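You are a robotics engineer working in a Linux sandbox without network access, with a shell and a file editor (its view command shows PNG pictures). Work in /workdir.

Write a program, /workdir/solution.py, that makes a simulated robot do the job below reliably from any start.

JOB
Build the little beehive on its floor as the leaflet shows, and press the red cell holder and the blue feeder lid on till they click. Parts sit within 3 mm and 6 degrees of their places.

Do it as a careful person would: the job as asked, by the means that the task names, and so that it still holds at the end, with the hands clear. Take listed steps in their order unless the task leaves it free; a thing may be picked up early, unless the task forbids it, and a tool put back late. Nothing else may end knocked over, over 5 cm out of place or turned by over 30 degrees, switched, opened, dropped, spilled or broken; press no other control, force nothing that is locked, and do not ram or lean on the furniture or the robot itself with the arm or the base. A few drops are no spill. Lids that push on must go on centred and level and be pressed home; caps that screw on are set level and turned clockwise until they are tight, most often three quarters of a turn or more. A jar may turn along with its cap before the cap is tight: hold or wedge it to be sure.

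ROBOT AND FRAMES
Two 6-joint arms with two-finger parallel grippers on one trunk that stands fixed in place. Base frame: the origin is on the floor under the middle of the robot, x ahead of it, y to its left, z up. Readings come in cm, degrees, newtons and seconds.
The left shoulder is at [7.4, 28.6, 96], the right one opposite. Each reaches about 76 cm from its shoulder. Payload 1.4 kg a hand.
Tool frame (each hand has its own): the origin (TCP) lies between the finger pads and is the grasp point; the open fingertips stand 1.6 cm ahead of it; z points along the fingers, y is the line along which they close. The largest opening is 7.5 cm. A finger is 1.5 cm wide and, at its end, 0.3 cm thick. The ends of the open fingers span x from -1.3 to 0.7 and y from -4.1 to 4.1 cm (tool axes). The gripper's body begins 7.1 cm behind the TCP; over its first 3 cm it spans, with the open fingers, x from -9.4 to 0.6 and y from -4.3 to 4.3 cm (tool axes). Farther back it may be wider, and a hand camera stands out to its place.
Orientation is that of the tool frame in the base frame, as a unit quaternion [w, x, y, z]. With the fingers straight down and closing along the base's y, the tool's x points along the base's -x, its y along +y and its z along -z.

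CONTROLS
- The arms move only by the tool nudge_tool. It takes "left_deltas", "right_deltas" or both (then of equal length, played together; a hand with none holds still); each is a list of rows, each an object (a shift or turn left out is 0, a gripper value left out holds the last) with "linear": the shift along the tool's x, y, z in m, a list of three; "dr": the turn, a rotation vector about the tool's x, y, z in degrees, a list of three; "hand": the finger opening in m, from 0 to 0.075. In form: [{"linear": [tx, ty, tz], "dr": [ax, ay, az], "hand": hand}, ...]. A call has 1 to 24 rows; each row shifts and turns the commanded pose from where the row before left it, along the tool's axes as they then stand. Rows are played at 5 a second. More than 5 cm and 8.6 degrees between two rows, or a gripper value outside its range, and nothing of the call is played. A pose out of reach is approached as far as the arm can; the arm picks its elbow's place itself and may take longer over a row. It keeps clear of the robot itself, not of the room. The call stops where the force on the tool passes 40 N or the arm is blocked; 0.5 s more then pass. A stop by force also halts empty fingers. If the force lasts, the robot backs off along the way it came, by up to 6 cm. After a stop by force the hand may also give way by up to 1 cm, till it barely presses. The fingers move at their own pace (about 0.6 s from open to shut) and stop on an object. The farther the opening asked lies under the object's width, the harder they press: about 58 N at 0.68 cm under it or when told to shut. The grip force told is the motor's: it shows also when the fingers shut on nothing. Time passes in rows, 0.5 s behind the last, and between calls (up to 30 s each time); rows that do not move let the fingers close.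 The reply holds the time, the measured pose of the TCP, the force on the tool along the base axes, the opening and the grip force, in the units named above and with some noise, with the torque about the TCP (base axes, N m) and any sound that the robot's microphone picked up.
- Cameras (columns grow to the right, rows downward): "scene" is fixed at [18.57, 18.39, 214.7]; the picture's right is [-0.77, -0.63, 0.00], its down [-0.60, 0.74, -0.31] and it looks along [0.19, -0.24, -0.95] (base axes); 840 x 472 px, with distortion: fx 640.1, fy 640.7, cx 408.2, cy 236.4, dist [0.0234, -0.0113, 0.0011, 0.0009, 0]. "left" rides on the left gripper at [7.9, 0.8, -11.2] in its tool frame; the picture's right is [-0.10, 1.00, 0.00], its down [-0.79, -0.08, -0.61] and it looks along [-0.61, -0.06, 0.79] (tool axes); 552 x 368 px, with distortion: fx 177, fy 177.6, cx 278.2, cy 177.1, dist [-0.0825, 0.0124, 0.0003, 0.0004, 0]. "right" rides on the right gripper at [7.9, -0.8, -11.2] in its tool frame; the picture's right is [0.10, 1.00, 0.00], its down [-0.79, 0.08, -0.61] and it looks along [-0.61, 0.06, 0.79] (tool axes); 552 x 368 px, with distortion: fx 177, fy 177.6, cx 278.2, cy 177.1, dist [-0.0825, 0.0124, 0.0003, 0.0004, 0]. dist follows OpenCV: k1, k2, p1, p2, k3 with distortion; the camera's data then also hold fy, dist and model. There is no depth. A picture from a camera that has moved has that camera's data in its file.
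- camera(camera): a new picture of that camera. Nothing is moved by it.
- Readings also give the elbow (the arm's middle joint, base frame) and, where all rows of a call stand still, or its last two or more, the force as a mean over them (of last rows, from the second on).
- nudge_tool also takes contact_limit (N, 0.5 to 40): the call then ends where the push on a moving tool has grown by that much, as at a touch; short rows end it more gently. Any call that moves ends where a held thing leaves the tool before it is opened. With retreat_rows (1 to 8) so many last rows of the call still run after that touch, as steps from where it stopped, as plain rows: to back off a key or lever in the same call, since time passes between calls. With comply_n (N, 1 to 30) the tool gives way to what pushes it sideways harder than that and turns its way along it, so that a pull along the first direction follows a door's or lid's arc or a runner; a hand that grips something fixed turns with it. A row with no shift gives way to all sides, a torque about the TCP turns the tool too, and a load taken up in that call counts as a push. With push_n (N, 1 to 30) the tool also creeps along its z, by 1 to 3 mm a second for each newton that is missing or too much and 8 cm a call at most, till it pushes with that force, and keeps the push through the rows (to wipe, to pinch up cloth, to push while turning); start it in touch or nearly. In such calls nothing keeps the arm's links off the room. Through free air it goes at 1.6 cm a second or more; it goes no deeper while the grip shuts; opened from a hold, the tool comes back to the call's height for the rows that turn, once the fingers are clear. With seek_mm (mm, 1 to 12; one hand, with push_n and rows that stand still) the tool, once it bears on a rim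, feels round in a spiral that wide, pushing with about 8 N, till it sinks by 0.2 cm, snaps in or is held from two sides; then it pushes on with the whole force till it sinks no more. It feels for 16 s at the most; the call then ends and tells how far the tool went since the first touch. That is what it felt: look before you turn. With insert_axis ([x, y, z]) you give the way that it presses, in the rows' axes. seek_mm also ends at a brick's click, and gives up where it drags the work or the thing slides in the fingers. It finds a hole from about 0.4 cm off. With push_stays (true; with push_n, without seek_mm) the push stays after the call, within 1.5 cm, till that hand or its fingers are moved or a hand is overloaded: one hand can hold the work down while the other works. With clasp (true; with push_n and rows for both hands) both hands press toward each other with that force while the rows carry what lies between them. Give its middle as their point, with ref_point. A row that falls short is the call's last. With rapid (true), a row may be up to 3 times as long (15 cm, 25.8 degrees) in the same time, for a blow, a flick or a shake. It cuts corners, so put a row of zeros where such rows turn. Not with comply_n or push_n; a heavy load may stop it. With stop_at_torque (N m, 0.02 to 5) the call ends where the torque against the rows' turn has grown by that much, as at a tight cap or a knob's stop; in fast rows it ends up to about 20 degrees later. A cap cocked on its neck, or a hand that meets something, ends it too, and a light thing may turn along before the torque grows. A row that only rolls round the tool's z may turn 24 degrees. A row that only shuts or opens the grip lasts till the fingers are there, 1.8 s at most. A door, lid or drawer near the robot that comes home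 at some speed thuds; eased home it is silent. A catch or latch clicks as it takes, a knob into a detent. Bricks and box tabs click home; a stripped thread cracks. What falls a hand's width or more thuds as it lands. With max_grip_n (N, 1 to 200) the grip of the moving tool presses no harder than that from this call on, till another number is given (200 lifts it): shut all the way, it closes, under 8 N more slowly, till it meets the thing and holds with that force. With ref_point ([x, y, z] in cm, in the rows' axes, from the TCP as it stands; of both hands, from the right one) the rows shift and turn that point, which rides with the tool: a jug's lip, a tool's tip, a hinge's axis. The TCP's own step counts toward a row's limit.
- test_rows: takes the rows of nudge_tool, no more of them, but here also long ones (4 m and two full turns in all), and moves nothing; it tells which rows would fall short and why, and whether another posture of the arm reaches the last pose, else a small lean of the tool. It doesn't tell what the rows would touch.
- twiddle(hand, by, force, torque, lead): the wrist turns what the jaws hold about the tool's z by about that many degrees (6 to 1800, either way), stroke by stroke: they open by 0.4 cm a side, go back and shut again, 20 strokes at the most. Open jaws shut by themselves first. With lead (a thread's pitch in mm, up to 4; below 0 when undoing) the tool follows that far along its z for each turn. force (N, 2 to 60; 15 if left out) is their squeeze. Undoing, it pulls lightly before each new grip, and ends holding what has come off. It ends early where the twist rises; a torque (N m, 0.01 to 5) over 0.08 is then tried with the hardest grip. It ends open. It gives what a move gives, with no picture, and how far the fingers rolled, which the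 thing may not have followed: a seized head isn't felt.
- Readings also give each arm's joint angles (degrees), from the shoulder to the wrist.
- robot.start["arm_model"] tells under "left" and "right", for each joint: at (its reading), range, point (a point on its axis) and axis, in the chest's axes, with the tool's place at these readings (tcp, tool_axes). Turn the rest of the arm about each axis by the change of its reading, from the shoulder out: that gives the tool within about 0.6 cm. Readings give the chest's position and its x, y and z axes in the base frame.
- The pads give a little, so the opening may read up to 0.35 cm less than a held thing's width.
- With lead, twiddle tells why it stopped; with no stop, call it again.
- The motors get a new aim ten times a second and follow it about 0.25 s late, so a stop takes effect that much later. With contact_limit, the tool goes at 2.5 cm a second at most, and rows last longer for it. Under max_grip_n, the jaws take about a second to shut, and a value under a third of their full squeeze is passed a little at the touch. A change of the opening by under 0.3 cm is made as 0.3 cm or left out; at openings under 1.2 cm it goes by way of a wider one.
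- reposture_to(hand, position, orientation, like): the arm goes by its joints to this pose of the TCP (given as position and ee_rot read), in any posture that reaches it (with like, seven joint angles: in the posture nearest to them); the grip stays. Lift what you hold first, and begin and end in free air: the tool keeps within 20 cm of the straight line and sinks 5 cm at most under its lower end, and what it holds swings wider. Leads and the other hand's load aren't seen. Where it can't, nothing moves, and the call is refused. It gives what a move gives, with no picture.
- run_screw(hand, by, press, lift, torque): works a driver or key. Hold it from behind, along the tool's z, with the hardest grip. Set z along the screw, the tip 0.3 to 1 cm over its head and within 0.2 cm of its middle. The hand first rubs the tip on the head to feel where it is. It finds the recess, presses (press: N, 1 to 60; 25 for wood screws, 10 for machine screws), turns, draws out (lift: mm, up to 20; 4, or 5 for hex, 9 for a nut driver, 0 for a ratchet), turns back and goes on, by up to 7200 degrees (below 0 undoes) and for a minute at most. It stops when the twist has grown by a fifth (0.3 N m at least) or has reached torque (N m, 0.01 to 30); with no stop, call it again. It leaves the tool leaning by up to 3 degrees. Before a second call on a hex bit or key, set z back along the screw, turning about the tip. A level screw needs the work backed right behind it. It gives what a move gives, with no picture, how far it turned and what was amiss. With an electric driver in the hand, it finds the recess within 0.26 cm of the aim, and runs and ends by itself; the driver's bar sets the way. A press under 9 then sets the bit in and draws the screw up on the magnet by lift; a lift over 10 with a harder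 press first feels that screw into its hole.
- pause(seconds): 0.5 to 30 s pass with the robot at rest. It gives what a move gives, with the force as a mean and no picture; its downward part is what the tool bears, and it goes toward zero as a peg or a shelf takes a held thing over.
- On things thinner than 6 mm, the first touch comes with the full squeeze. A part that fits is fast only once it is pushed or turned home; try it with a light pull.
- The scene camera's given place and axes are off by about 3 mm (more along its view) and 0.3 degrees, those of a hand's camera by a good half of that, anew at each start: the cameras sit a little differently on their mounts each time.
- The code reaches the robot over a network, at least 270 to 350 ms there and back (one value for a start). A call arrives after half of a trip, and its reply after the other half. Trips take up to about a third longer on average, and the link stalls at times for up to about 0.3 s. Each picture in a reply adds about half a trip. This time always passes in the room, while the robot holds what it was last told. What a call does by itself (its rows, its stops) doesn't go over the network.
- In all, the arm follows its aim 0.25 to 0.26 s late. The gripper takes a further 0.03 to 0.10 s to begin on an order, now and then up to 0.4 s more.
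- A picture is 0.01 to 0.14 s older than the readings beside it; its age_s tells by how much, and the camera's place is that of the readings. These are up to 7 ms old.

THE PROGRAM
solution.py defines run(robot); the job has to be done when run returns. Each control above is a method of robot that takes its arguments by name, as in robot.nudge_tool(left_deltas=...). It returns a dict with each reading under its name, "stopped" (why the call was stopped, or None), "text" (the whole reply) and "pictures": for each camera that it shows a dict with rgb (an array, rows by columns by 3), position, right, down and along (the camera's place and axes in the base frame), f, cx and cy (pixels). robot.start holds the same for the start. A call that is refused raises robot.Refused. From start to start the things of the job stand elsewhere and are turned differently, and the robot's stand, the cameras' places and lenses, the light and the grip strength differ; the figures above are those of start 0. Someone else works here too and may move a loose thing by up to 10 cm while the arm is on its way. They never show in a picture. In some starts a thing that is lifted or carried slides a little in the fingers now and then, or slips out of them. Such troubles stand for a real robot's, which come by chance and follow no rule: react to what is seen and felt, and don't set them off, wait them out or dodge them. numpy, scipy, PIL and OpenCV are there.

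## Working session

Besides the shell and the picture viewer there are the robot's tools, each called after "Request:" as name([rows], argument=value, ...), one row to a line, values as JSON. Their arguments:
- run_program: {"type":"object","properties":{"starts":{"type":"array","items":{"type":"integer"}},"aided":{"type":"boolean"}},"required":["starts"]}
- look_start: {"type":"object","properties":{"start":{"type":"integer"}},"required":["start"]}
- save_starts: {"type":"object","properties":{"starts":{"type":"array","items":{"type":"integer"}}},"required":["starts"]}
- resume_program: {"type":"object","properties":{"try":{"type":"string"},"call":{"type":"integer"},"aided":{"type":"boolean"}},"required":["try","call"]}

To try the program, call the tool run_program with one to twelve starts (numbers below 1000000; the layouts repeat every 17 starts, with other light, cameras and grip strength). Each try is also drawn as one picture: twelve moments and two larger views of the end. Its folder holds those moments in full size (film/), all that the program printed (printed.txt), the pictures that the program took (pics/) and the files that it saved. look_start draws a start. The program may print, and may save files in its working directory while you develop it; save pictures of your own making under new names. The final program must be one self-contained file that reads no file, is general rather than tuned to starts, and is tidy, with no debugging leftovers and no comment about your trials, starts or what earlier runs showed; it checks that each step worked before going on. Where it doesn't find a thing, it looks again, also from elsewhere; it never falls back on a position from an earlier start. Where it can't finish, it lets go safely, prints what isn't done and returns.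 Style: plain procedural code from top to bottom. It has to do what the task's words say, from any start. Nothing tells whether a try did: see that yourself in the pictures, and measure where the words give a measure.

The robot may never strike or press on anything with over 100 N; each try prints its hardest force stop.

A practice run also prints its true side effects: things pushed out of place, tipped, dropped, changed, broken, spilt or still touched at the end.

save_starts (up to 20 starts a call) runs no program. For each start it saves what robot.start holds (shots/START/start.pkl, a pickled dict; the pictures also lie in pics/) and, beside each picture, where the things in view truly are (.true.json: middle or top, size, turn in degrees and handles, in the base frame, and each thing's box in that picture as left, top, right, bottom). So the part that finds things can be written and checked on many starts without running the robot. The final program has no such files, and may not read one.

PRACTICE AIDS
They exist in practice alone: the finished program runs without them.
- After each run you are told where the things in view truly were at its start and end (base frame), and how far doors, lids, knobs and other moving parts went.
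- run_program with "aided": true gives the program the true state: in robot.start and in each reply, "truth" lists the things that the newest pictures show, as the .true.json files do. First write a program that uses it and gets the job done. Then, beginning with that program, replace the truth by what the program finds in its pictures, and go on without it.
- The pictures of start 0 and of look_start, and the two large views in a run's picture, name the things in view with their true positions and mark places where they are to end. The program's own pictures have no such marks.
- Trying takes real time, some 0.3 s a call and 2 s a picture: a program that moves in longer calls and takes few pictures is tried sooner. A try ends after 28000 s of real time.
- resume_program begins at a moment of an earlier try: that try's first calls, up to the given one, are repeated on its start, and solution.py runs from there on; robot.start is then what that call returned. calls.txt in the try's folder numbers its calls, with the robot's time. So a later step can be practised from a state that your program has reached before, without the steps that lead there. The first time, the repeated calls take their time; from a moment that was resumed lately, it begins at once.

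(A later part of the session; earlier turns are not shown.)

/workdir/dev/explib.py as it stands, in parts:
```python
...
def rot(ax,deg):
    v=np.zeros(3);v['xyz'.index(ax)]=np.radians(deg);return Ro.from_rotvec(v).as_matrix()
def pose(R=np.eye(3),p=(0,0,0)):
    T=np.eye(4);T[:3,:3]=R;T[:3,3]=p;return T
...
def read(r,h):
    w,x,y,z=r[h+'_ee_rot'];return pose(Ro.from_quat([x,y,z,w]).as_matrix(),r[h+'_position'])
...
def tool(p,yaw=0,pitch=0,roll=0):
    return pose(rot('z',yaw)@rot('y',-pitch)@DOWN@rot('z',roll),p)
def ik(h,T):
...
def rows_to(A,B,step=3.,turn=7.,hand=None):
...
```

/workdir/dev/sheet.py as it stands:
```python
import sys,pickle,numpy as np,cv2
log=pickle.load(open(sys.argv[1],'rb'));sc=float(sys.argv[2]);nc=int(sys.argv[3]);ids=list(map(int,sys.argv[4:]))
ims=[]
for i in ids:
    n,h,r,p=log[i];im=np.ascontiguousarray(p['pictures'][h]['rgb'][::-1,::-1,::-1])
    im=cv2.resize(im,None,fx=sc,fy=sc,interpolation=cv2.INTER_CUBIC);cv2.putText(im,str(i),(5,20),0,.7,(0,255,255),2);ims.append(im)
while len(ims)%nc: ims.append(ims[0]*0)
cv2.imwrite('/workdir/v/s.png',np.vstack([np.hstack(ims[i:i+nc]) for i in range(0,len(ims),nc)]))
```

View /workdir/v/s.png

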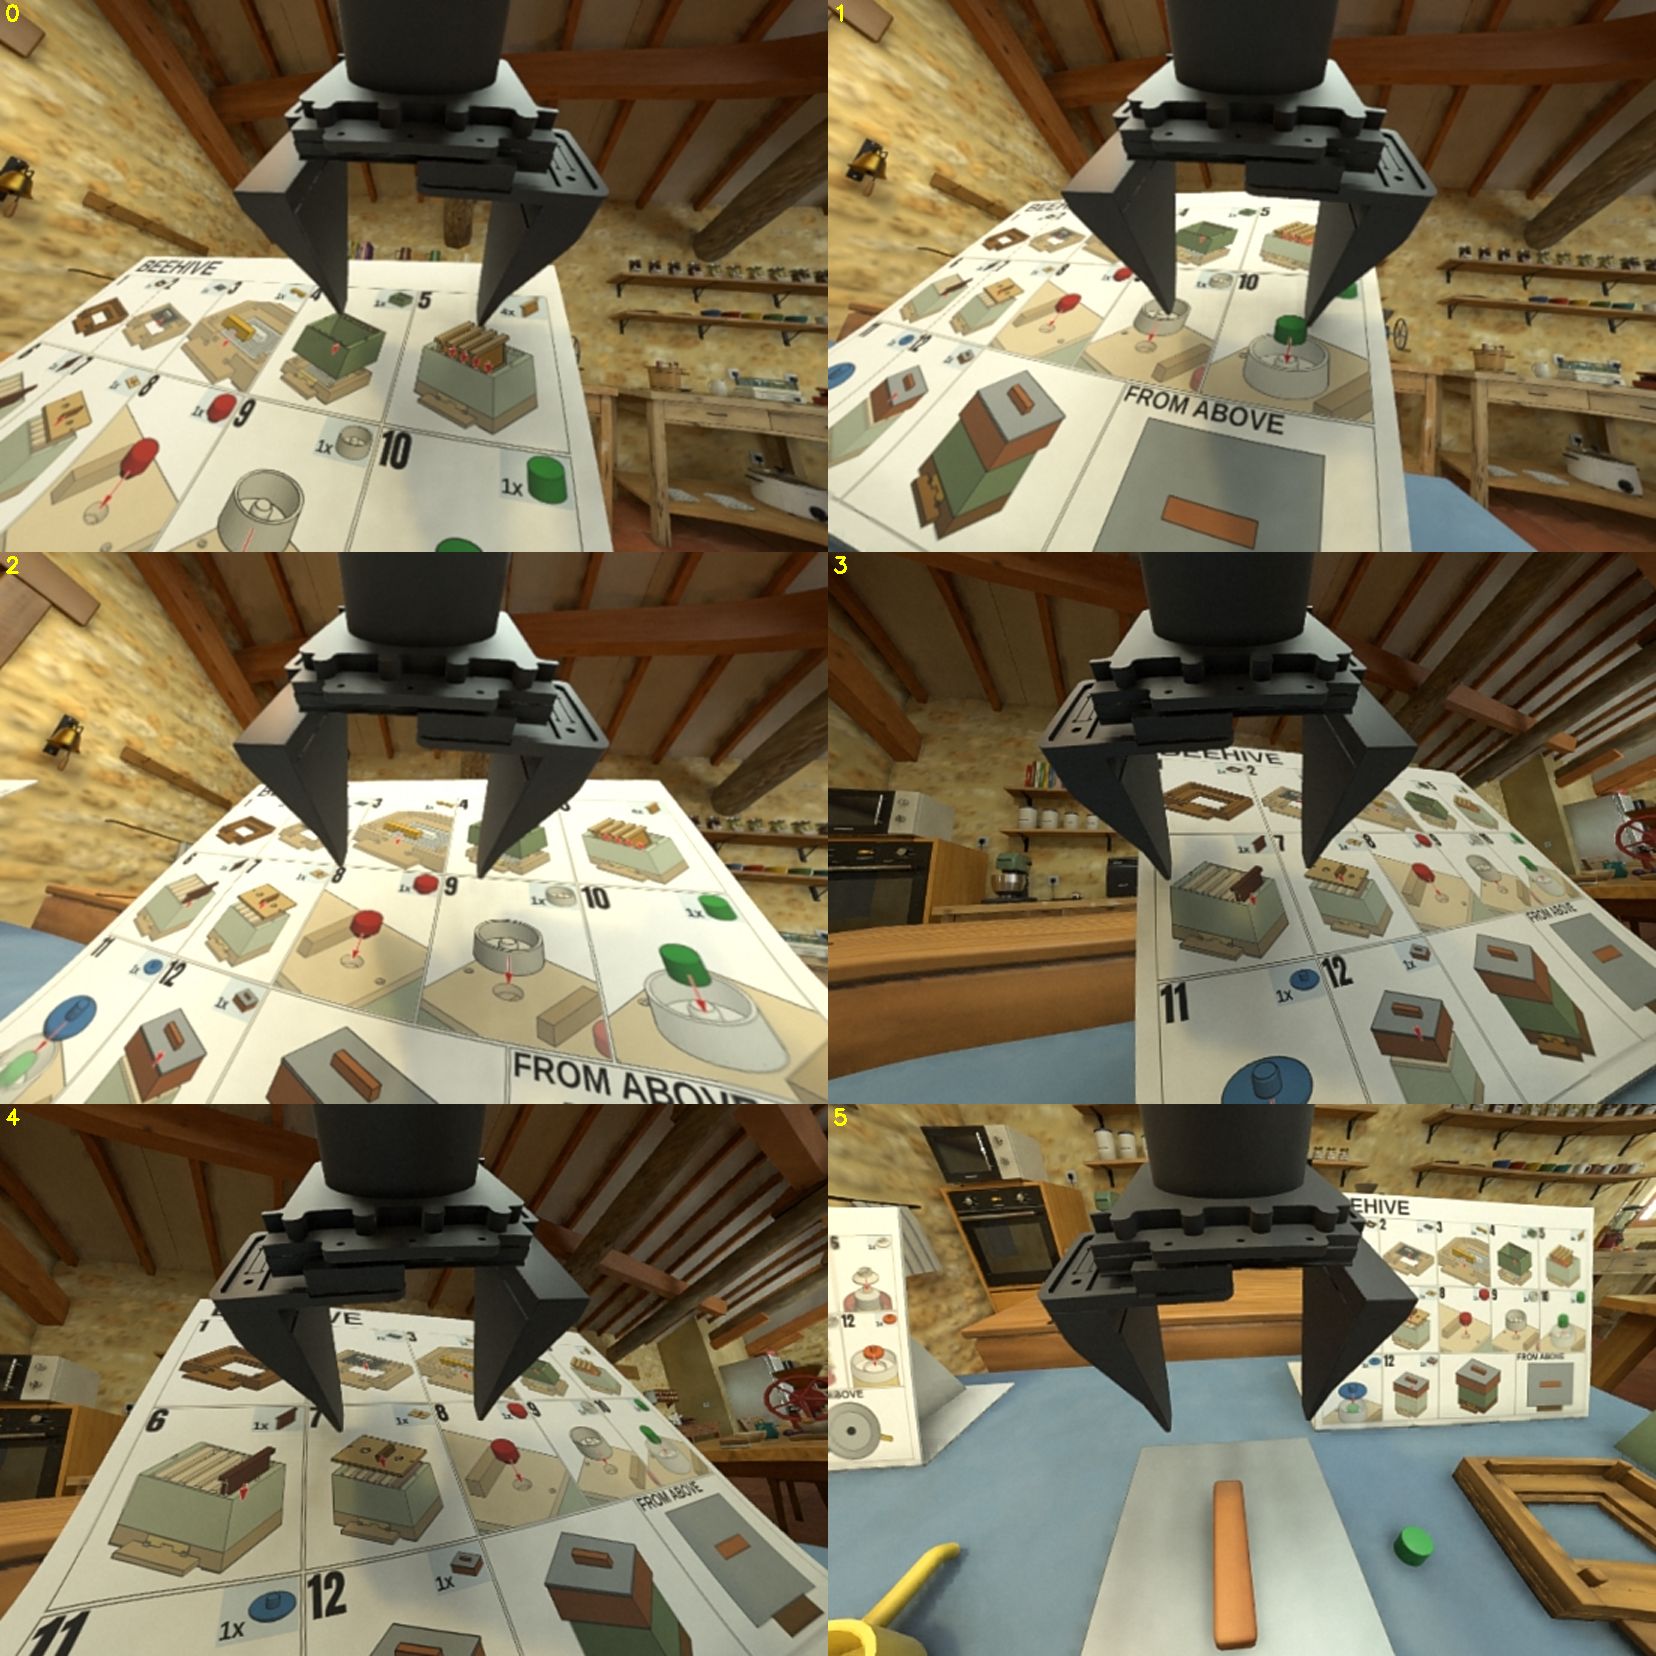

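```bash
cd /workdir; python3 dev/sheet.py runs/004*/log.pkl 1.5 2 22 23 24 25 26 27; cp v/s.png v/s1.png;  python3 dev/sheet.py runs/004*/log.pkl 1.5 2 29 30 32 33 34 35; cp v/s.png v/s2.png; python3 dev/sheet.py runs/004*/log.pkl 1.5 2 8 11 14 15 38 40
```

```text
(no output)
```

View /workdir/v/s1.png

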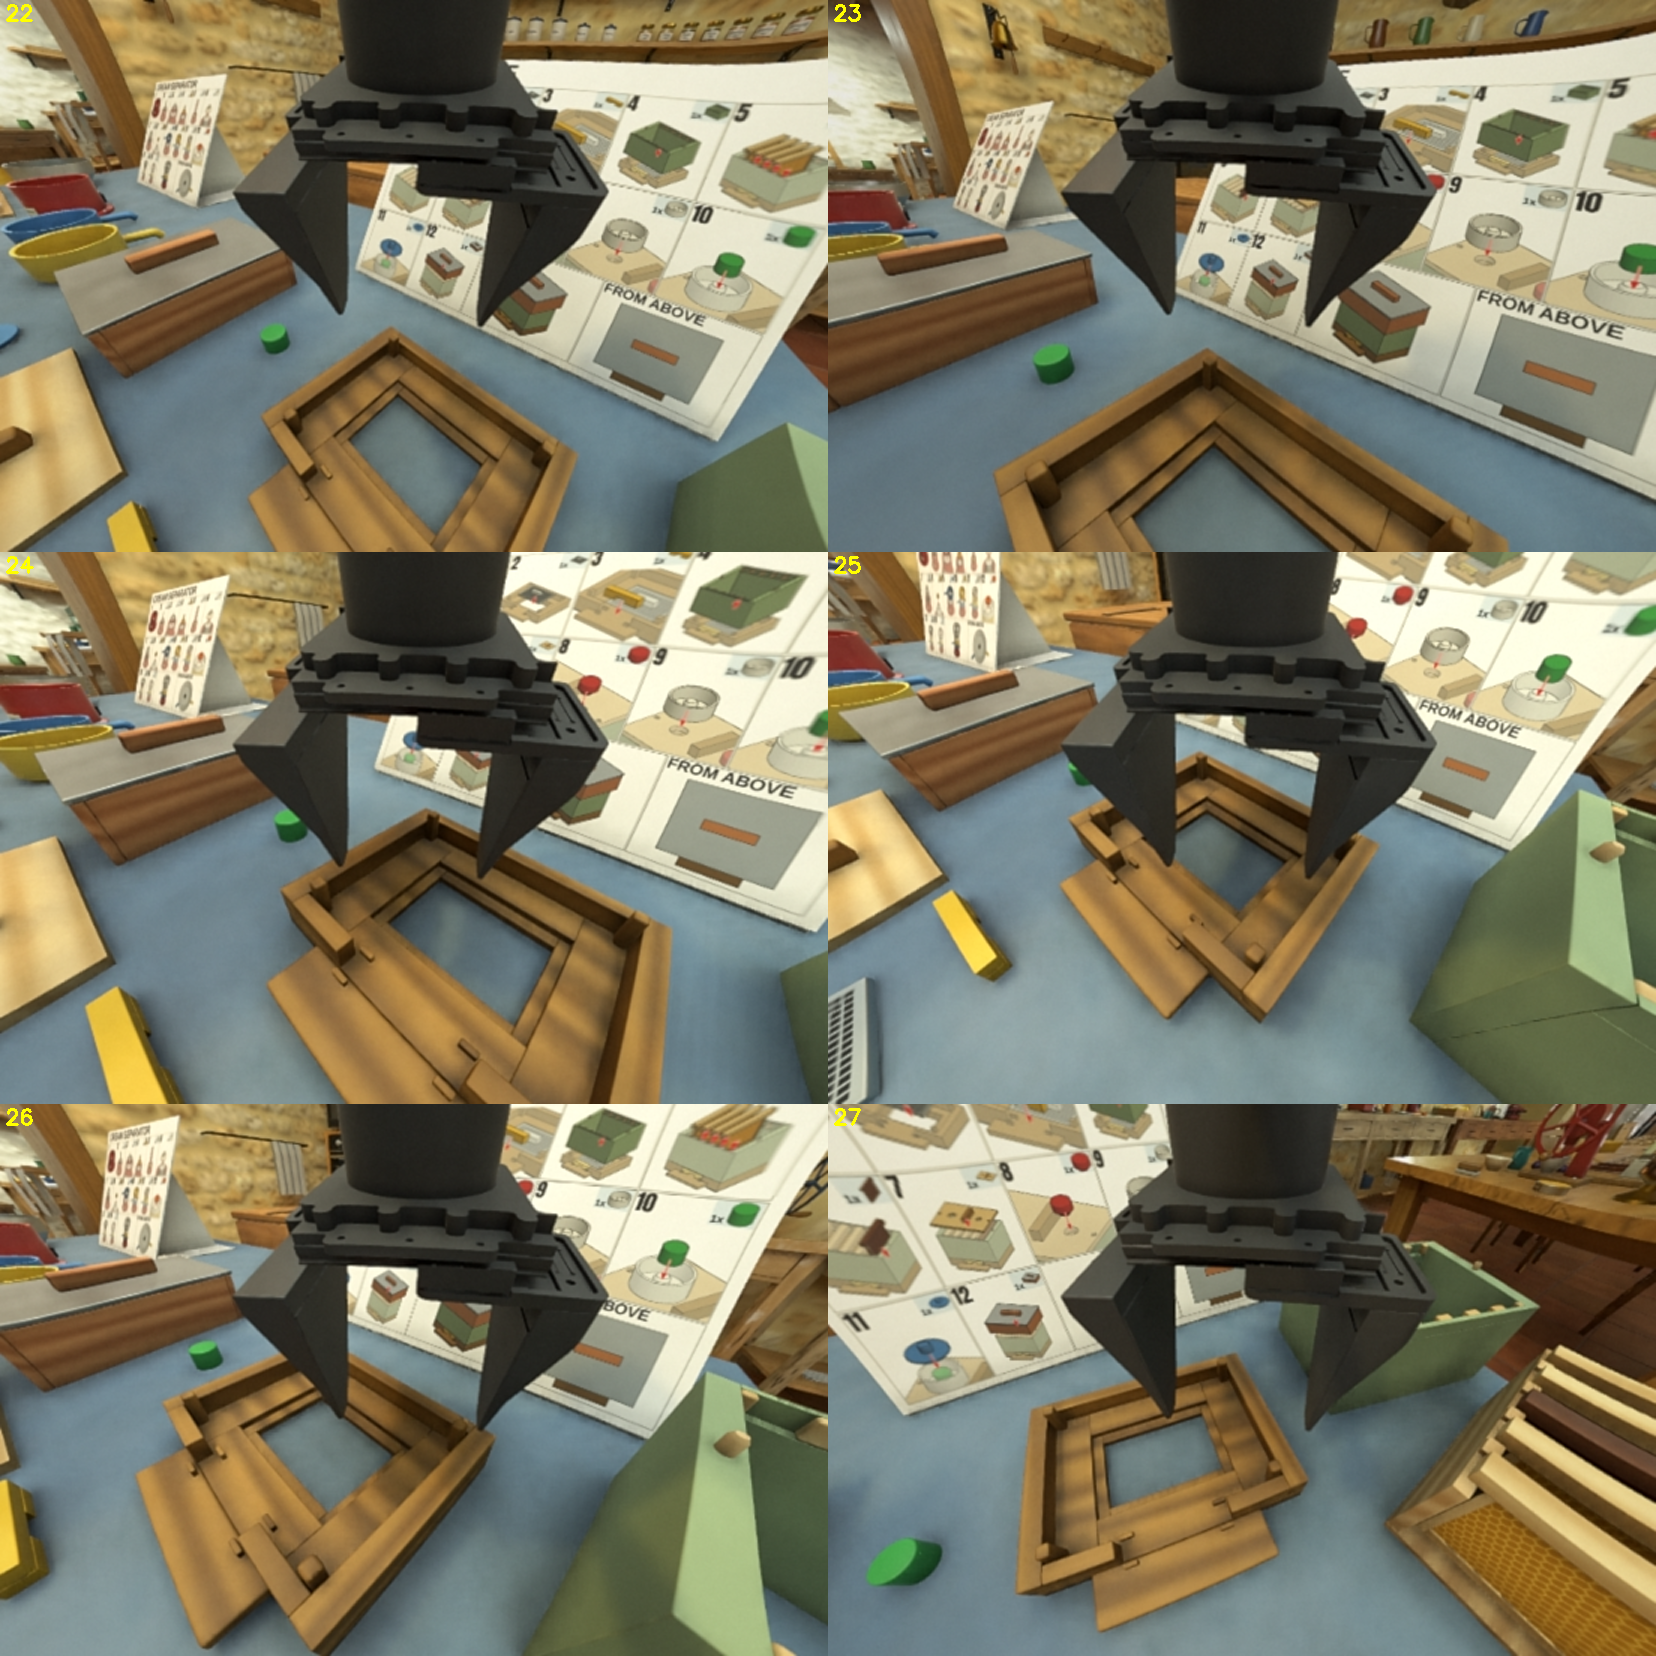

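View /workdir/v/s2.png

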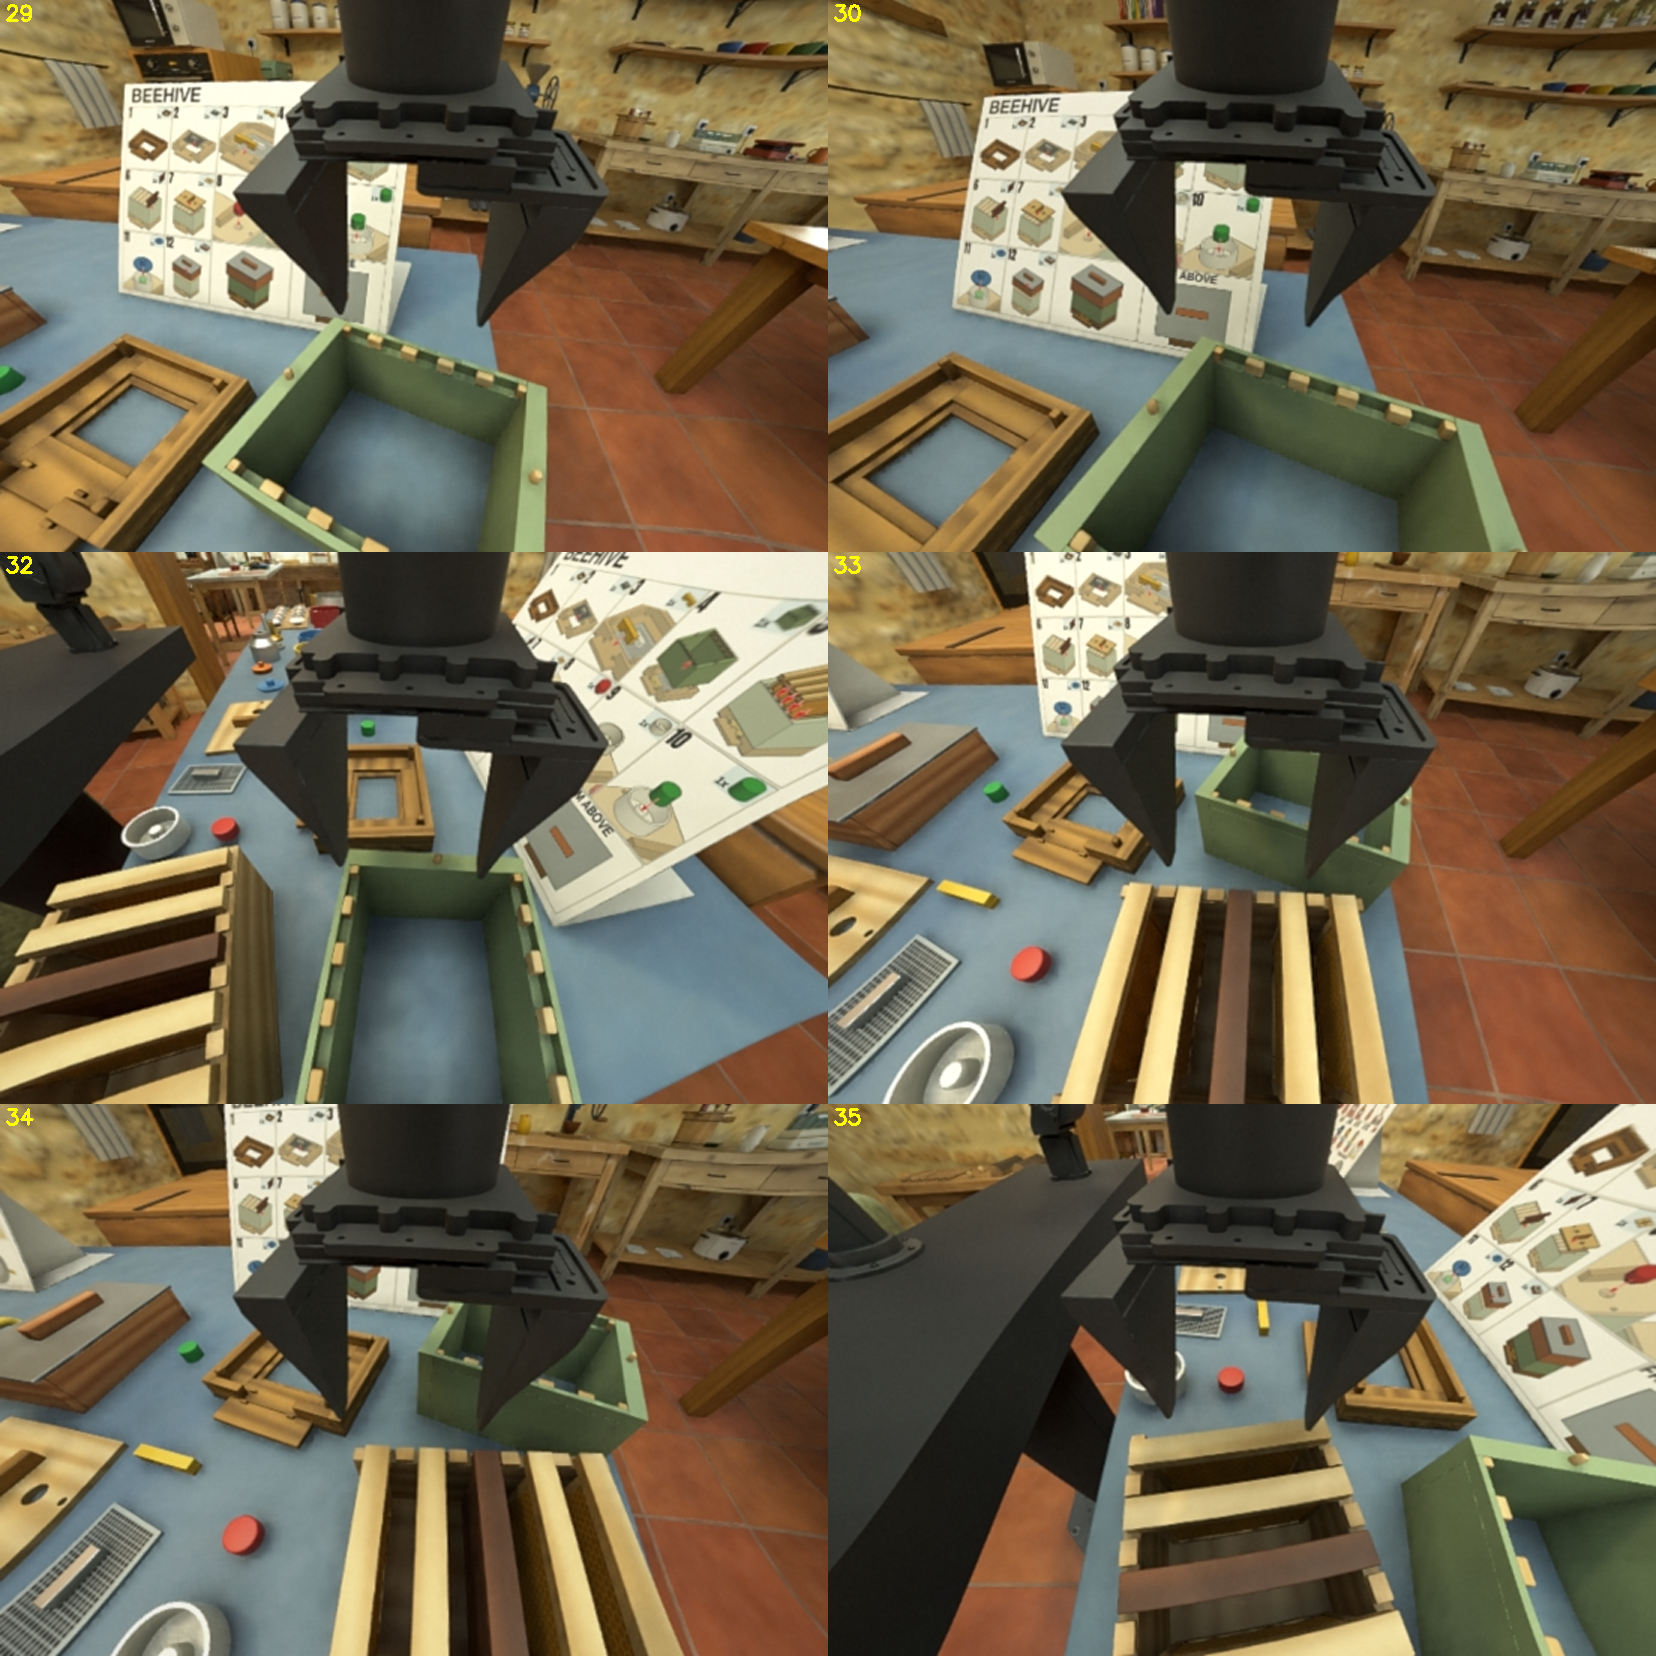

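View /workdir/v/s.png

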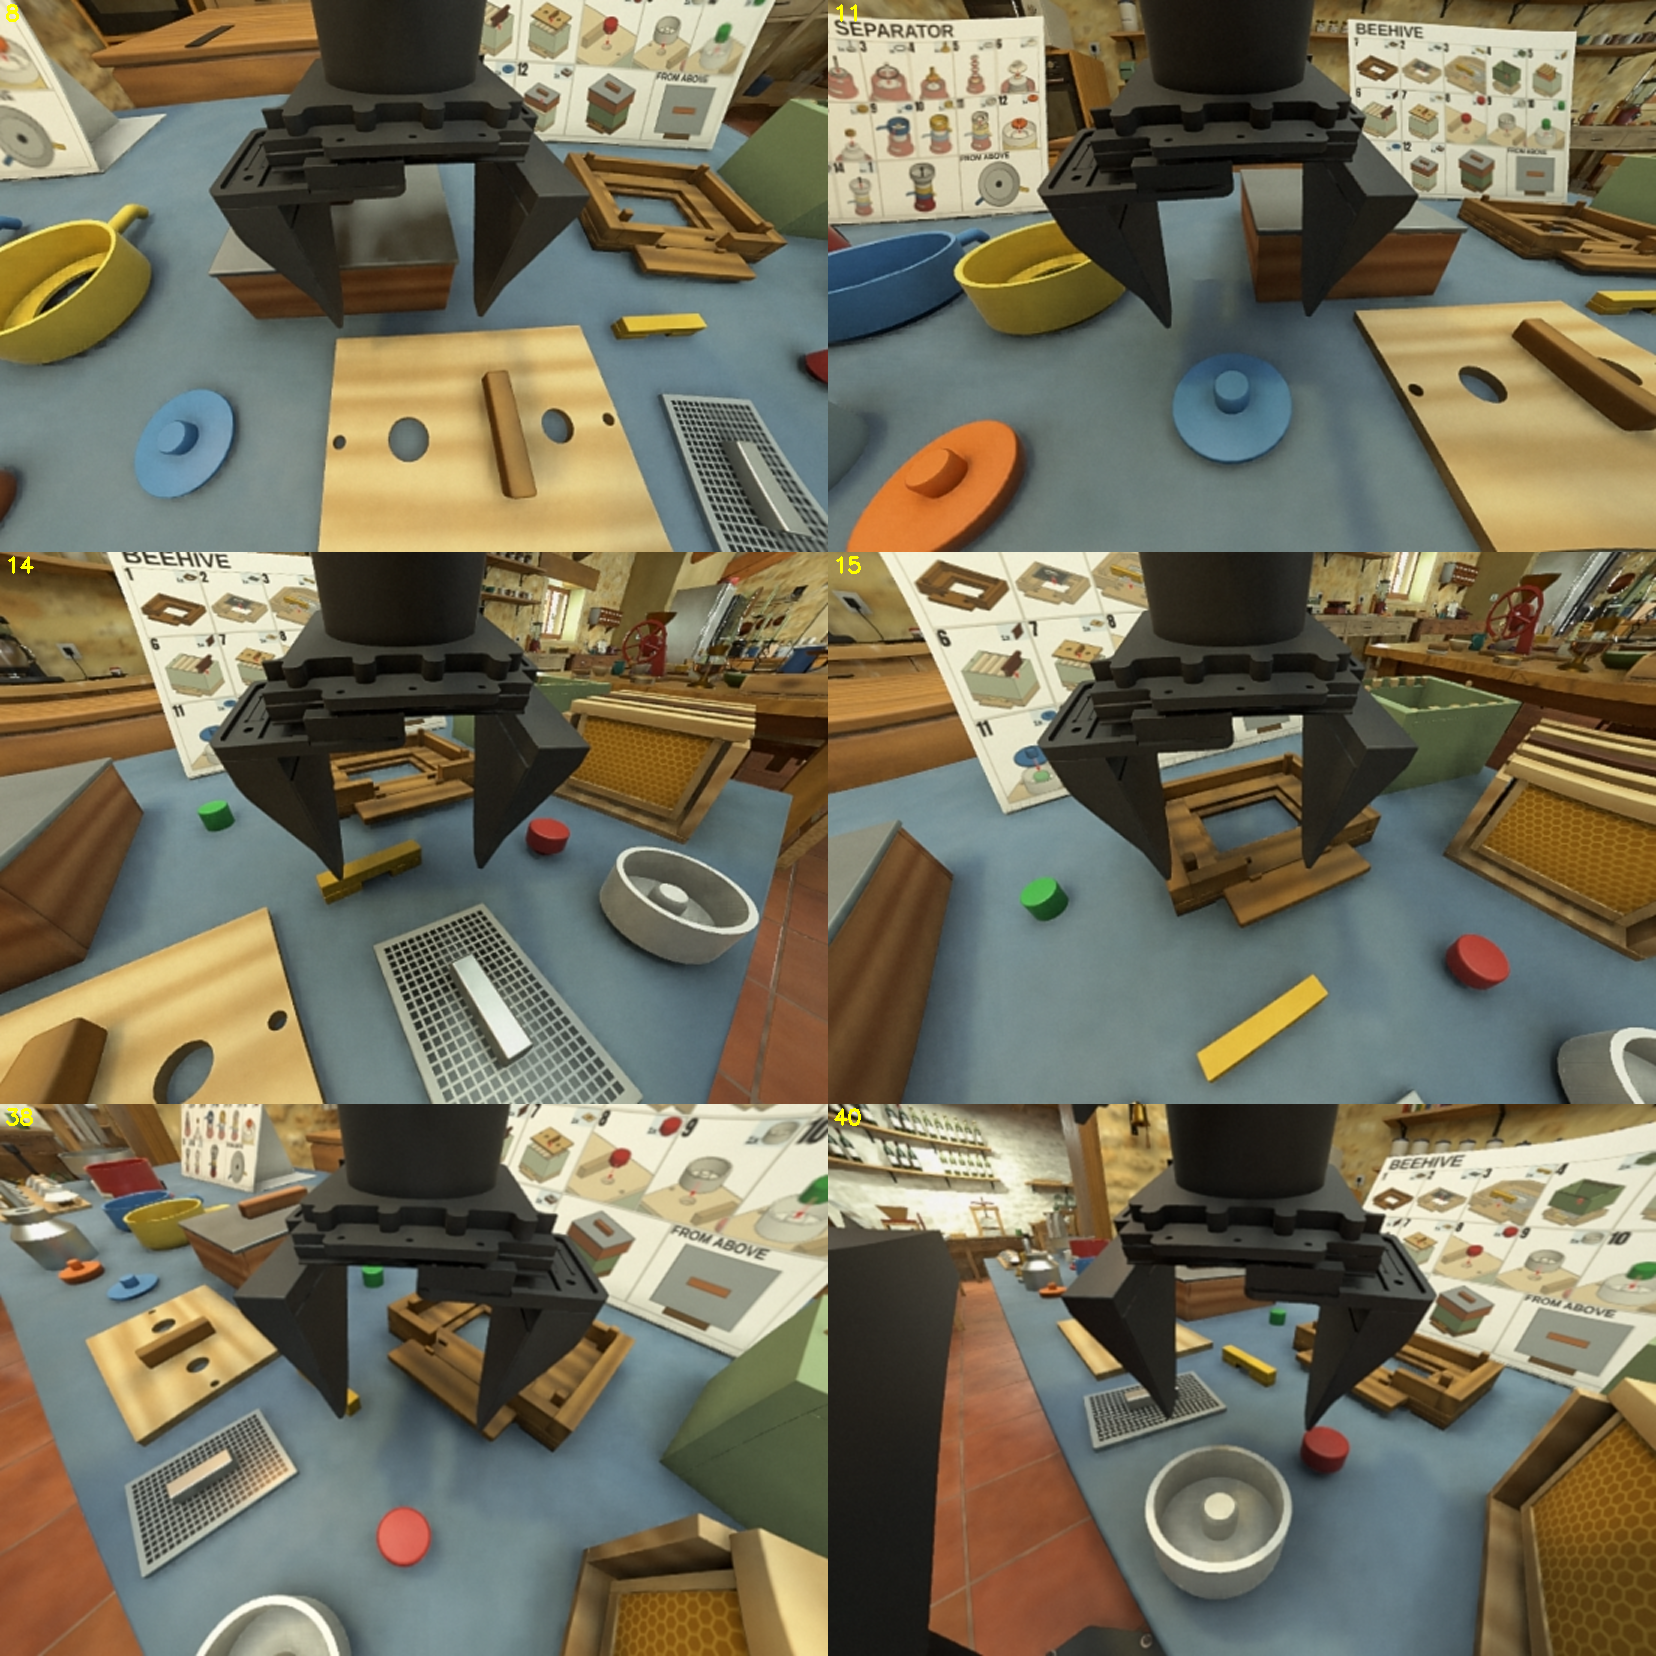

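```bash
cd /workdir && cat > dev/e3.py <<'E'
def run(robot):
    C={h:read(robot.start,h) for h in ('left','right')};log=[]
    def go(h,B,hand=None,step=3,**k):
        if ik(h,B) is None: print('no ik',h,B[:3,3]);return False
        rows=rows_to(C[h],B,step=step,hand=hand)
        while rows:
            r=robot.nudge_tool(**{h+'_deltas':rows[:24]},**k);rows=rows[24:]
            if r['stopped']: print(r['stopped'])
        C[h]=B;r=robot.pause(seconds=0.5);print(read(r,h)[:3,3],r[h+'_mean force'],r[h+'_opening'],r[h+'_grasp_force']);return r
    def shot(h):
        r=robot.pause(seconds=0.5);p=robot.camera(camera=h);log.append(('',h,r,p))
    go('left',tool([30,35,100]))
    # start 8: floor at 67,-6 yaw -109; pinch its right wall
    t={x['name']:x for x in robot.start['truth']}['hive floor'];F=pose(rot('z',t['yaw']),t['centre'])
    g=(F@[8.35,1.5,0,1])[:3];g[2]=77.2;yaw=t['yaw']+90
    go('right',tool([40,-25,100],0,10))
    go('right',tool(g+[-3,0,14],yaw,38),hand=4);shot('right')
    go('right',tool(g+[0,0,4],yaw,38),hand=4);shot('right')
    go('right',tool(g+[0,0,0.3],yaw,38),hand=4,step=1);shot('right')
    r=robot.nudge_tool(right_deltas=[{'hand':0}]);print(r['right_opening']);shot('right')
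    go('right',tool(g+[0,0,7],yaw,38),step=1);shot('right');shot('scene')
    go('right',tool(g+[-3,2,7],yaw+45,38),step=1);shot('right')
    go('right',tool(g+[-3,2,.3],yaw+45,38),step=1);shot('right')
    r=robot.nudge_tool(right_deltas=[{'hand':.04}])
    go('right',tool(g+[-3,2,12],yaw+45,38),step=2);shot('right')
    pickle.dump(log,open('log.pkl','wb'))
E
cat dev/explib.py dev/e3.py > solution.py
```

```text
(no output)
```

Request:
run_program(starts=[8], aided=true)

```text
start 8: the program ran to its end; ended at 50 s after 38 calls; force stops 0; side effects: none; picture: runs/005_start8/film.png
truly, at the start (base frame, cm): hive floor middle [67.1, -5.8, 75.9], turned -109.0 degrees; floor grille middle [41.5, 0.5, 74.8], turned -83.0 degrees; entrance block middle [51.5, 2.1, 74.8], turned 36.0 degrees; brood box middle [69.7, -29.0, 78.9], turned -97.0 degrees; comb frame middle [43.6, -20.9, 79.0], turned -88.0 degrees; comb frame middle [43.7, -24.3, 79.0], turned -88.0 degrees; comb frame middle [43.9, -31.1, 79.0], turned -88.0 degrees; comb frame middle [44.0, -34.5, 79.0], turned -88.0 degrees; dummy board middle [43.8, -27.7, 79.0], turned -88.0 degrees; crown board middle [47.5, 19.1, 75.2], turned -84.0 degrees; feeder dish middle [42.9, -13.9, 75.5], turned -84.0 degrees; feeder cup middle [55.8, -33.6, 74.9], turned 5.0 degrees; hive roof middle [67.3, 24.0, 77.9], turned -96.0 degrees; queen cell holder middle [52.5, -9.9, 75.0], turned -113.0 degrees; feeder lid middle [44.4, 39.0, 74.9], turned -107.0 degrees; bowl hood middle [44.0, 56.5, 77.4], turned -90.0 degrees
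truly, at the end (base frame, cm): hive floor middle [57.9, -5.5, 76.9], turned -66.0 degrees; floor grille middle [41.5, 0.5, 74.8], turned -83.0 degrees; entrance block middle [51.4, 2.4, 74.8], turned 35.0 degrees; brood box middle [69.7, -29.0, 78.9], turned -97.0 degrees; comb frame middle [43.6, -20.9, 79.0], turned -88.0 degrees; comb frame middle [43.7, -24.3, 79.0], turned -88.0 degrees; comb frame middle [43.9, -31.1, 79.0], turned -88.0 degrees; comb frame middle [44.0, -34.5, 79.0], turned -88.0 degrees; dummy board middle [43.8, -27.7, 79.0], turned -88.0 degrees; crown board middle [47.5, 19.1, 75.2], turned -84.0 degrees; feeder dish middle [42.9, -13.9, 75.5], turned -84.0 degrees; feeder cup middle [55.8, -33.6, 74.9], turned 5.0 degrees; hive roof middle [67.3, 24.0, 77.9], turned -96.0 degrees; queen cell holder middle [52.8, -9.8, 75.2], turned -111.0 degrees; feeder lid middle [44.4, 39.0, 74.9], turned -107.0 degrees; frame stand middle [43.8, -27.7, 78.1], turned -88.0 degrees
[30.24 35.16 99.72] [1.99, 0.7, 0.6] 7.5 0.0
[ 39.74 -24.85 100.09] [-3.08, -0.64, -1.81] 7.5 0.0
[ 62.85 -14.35  91.58] [1.27, 0.41, 0.97] 3.99 0.0
[ 65.35 -14.07  81.41] [-3.15, -1.15, -0.14] 3.99 0.2
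[ 65.94 -13.89  78.72] [0.76, 0.76, 0.93] 3.99 0.0
1.32
[ 64.65 -14.31  83.08] [-5.07, -1.81, -2.43] 1.32 57.8
[ 61.69 -12.71  80.91] [6.4, 2.38, -3.16] 1.32 58.0
[ 62.9  -12.1   79.43] [-2.42, -0.54, 4.99] 1.32 58.0
[ 62.5  -12.23  87.22] [0.48, 0.3, -1.47] 4.02 0.1
```

```bash
cd /workdir; python3 dev/sheet.py runs/005*/log.pkl 1 3 0 1 2 3 4 6 7 8
```

```text
(no output)
```

View /workdir/v/s.png

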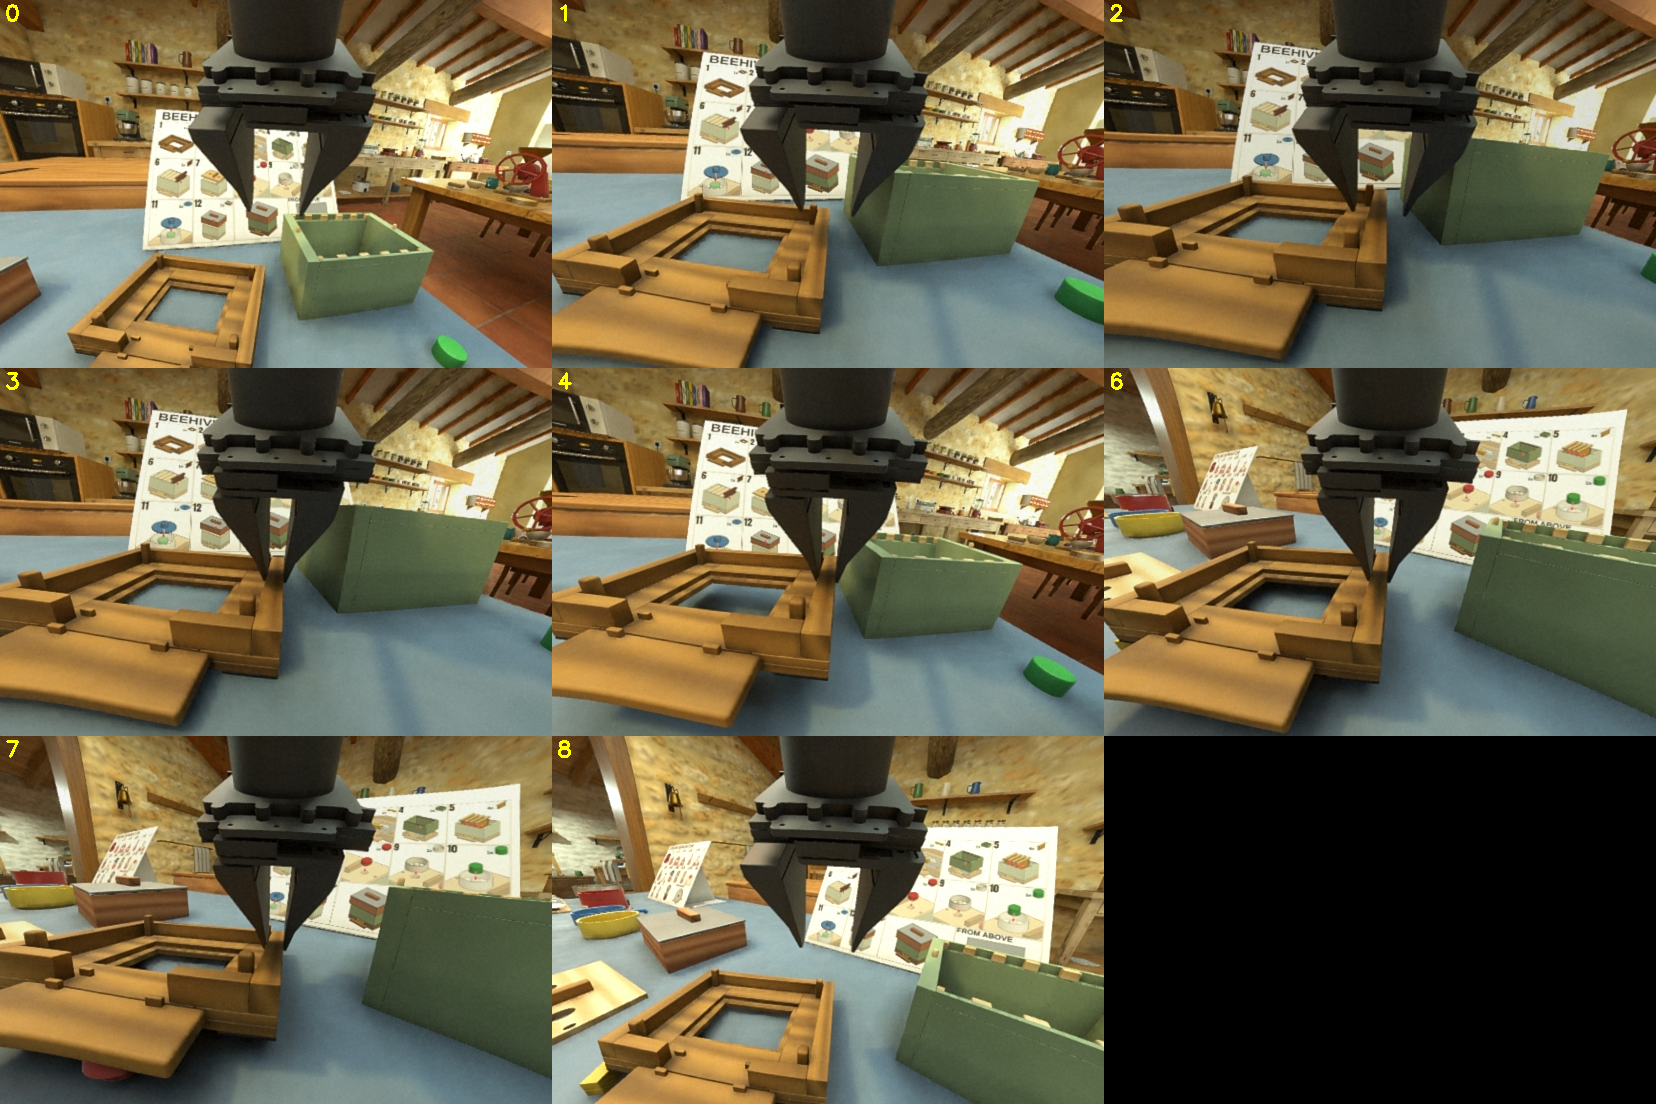

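```bash
cd /workdir && cat > dev/ba.py <<'E'
# bundle adjustment of the exploration pictures (development only)
import sys,pickle,numpy as np,cv2
sys.path.insert(0,'/workdir/dev')
from explib import *
from scipy.optimize import least_squares
from scipy.sparse import lil_matrix
log=pickle.load(open('runs/004_start3/log.pkl','rb'))
pics=[p['pictures'][h] for n,h,r,p in log]
def campose(p):
    R=np.stack([p['right'],p['down'],p['along']],1);u,_,v=np.linalg.svd(R);return pose(u@v,p['position'])
def K(p): return np.array([[p['f'],0,p['cx']],[0,p['fy'],p['cy']],[0,0,1]])
def rays(p,uv):
    x=cv2.undistortPointsIter(uv.reshape(-1,1,2).astype(np.float64),K(p),p['dist'],None,None,(3,50,1e-9)).reshape(-1,2)
    d=np.c_[x,np.ones(len(x))];return d/np.linalg.norm(d,axis=1)[:,None]
if __name__=='__main__':
  sift=cv2.SIFT_create(3000,contrastThreshold=0.02)
  F=[]
  for (n,h,r,_),p in zip(log,pics):
    # features on a stereographic view
    W=900;g=(np.mgrid[0:W*2//3+100,0:W][::-1].transpose(1,2,0)-[W/2,W/3+50])/640.
    s=(g**2).sum(2);d=np.dstack([2*g,1-s])/(1+s)[...,None]
    if h=='scene': F.append(None);continue
    uv=cv2.projectPoints(d.reshape(-1,3),np.zeros(3),np.zeros(3),K(p),p['dist'])[0].reshape(g.shape).astype(np.float32)
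    im=cv2.remap(p['rgb'],uv,None,cv2.INTER_CUBIC);gr=cv2.cvtColor(im,cv2.COLOR_RGB2GRAY)
    m=((uv[...,0]>6)&(uv[...,0]<546)&(uv[...,1]>6)&(uv[...,1]<362)&~((abs(uv[...,0]-278)<140)&(uv[...,1]>140))&(d[...,2]>.3)).astype(np.uint8)
    k,de=sift.detectAndCompute(gr,m);q=(np.array([a.pt for a in k])-[W/2,W/3+50])/640;s=(q**2).sum(1)
    F.append((np.c_[2*q,1-s]/(1+s)[:,None],de))
  T=[campose(p) for p in pics];N=len(pics)-1;M=[]
  bf=cv2.BFMatcher()
  for i in range(N):
    for j in range(i):
        if T[i][:3,2]@T[j][:3,2]<.3 or np.linalg.norm(T[i][:3,3]-T[j][:3,3])>45: continue
        m=[(a.queryIdx,a.trainIdx) for a,b in bf.knnMatch(F[i][1],F[j][1],2) if a.distance<.7*b.distance]
        if len(m)<20: continue
        m=np.array(m);a=F[i][0][m[:,0]];b=F[j][0][m[:,1]]
        E_,ok=cv2.findEssentialMat(a[:,:2]/a[:,2:],b[:,:2]/b[:,2:],np.eye(3),cv2.RANSAC,.999,.005)
        ok=ok.ravel()>0
        if ok.sum()>=15: M.append((i,j,a[ok],b[ok]))
  print(len(M),sum(len(m[2]) for m in M))
  pickle.dump(M,open('dev/matches.pkl','wb'))
  I=np.concatenate([[m[0]]*len(m[2]) for m in M]);J=np.concatenate([[m[1]]*len(m[2]) for m in M]);A=np.vstack([m[2] for m in M]);B=np.vstack([m[3] for m in M])
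  R0=np.array([t[:3,:3] for t in T[:N]]);P0=np.array([t[:3,3] for t in T[:N]])
  def un(x):
    x=x.reshape(N,6);return Ro.from_rotvec(x[:,:3]).as_matrix()@R0,P0+x[:,3:]
  def f(x):
    R,P=un(x);a=np.einsum('nij,nj->ni',R[I],A);b=np.einsum('nij,nj->ni',R[J],B);t=P[I]-P[J];t/=np.linalg.norm(t,axis=1)[:,None]
    e=(np.cross(a,b)*t).sum(1)/np.sqrt((np.cross(a,t)**2).sum(1)+(np.cross(b,t)**2).sum(1)+1e-4)*400
    return np.r_[e,(x.reshape(N,6)/[.05,.05,.05,.6,.6,.6]).ravel()*.5]
  S=lil_matrix((len(I)+6*N,6*N))
  for k in range(6): S[np.arange(len(I)),6*I+k]=1;S[np.arange(len(I)),6*J+k]=1
  S[len(I)+np.arange(6*N),np.arange(6*N)]=1
  x=np.zeros(6*N)
  for fs in (10,3,1): x=least_squares(f,x,jac_sparsity=S,loss='cauchy',f_scale=fs,x_scale=np.tile([.02]*3+[.5]*3,N),max_nfev=60).x;print(np.median(abs(f(x)[:len(I)])))
  R,P=un(x)
  for i in range(N): print(i,log[i][1],(I==i).sum()+(J==i).sum(),np.degrees(x[6*i:6*i+3]),x[6*i+3:6*i+6])
  pickle.dump([pose(R[i],P[i]) for i in range(N)],open('dev/ba.pkl','wb'))
E
time python3 dev/ba.py
```

```text
262 13214
0.32103691800136247
0.2664865277982671
0.23317868011830184
0 right 849 [-0.78  0.46 -0.95] [-0.05 -0.33 -0.04]
1 right 838 [-0.87  0.55 -1.03] [-0.36 -0.33  0.04]
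2 right 829 [-0.76  0.35 -0.81] [-0.2  -0.3   0.25]
3 left 347 [ 0.47 -0.12 -0.35] [-0.19 -0.1  -0.58]
4 left 456 [ 0.88 -0.26 -0.63] [-0.15 -0.31 -0.76]
5 left 698 [-0.44  0.34 -0.05] [-0.   -0.08  0.07]
6 left 932 [-0.12  0.39  0.42] [ 0.06 -0.13  0.25]
7 left 141 [ 0.06 -0.06  0.85] [-0.04  0.24 -0.13]
8 left 661 [0.23 0.41 0.62] [ 0.17  0.03 -0.04]
9 left 216 [-0.15  0.26  0.51] [-0.07 -0.03 -0.62]
10 left 520 [-0.54 -0.18  0.62] [0.28 0.02 0.11]
11 left 452 [-0.81  0.09  0.23] [ 0.25  0.05 -0.03]
12 left 904 [0.22 0.42 0.88] [0.15 0.08 0.14]
13 left 309 [ 0.81  1.68 -0.16] [0.15 0.58 0.53]
14 left 162 [1.47 0.35 0.49] [ 0.09 -0.22 -0.06]
15 left 410 [ 0.77  0.97 -0.18] [ 0.21  0.22 -0.21]
16 left 349 [0.33 0.23 0.06] [-0.12  0.08 -0.4 ]
17 left 512 [-0.07  0.33 -0.39] [-0.01  0.02 -0.63]
18 left 279 [ 0.47  0.07 -0.29] [ 0.01 -0.03 -0.18]
19 left 332 [-0.05  0.43  0.06] [-0.06  0.15 -0.22]
20 left 551 [-0.46  0.15  0.62] [-0.08 -0.19  0.26]
21 right 561 [ 0.2  -0.41  0.21] [ 0.06 -0.15  0.04]
22 right 1462 [ 0.1  -1.93  0.32] [ 0.09 -0.16 -0.52]
23 right 1227 [-0.1  -0.52  0.06] [ 0.2  -0.24  0.19]
24 right 1152 [ 0.09 -1.18  0.21] [ 0.07 -0.07 -0.22]
25 right 948 [ 0.21 -0.68  0.4 ] [ 0.1  -0.01 -0.03]
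26 right 789 [-0.07 -0.01  0.13] [-0.07 -0.09  0.33]
27 right 569 [-0.61 -0.11  1.04] [-0.2   0.21  0.51]
28 right 690 [ 0.14 -0.11  0.49] [ 0.22  0.04 -0.14]
29 right 887 [-0.16  0.16  0.18] [-0.16 -0.12  0.04]
30 right 870 [-0.1   0.07  0.31] [-0.14 -0.03  0.06]
31 right 930 [-0.    0.2   0.39] [-0.23 -0.01  0.03]
32 right 373 [ 0.5  -0.26 -0.03] [-0.12 -0.01  0.2 ]
33 right 421 [ 0.46 -0.17  0.65] [-0.07 -0.01  0.14]
34 right 416 [ 0.52 -0.33  0.43] [0.01 0.   0.17]
35 right 503 [ 0.56 -1.11  0.21] [-0.16  0.33  0.21]
36 right 832 [ 0.35 -0.77  0.52] [-0.02  0.19  0.3 ]
37 right 1012 [ 0.73 -1.05  0.29] [0.08 0.1  0.09]
38 right 772 [ 0.66 -0.86  0.4 ] [0.02 0.08 0.2 ]
39 right 395 [ 0.69 -0.77  0.56] [0.04 0.3  0.31]
40 right 622 [ 0.43 -1.28  0.39] [-0.03  0.15  0.21]
41 right 250 [ 0.89 -0.86  0.89] [0.25 0.02 0.21]
real	1m7.678s
user	1m31.970s
sys	0m3.833s
```

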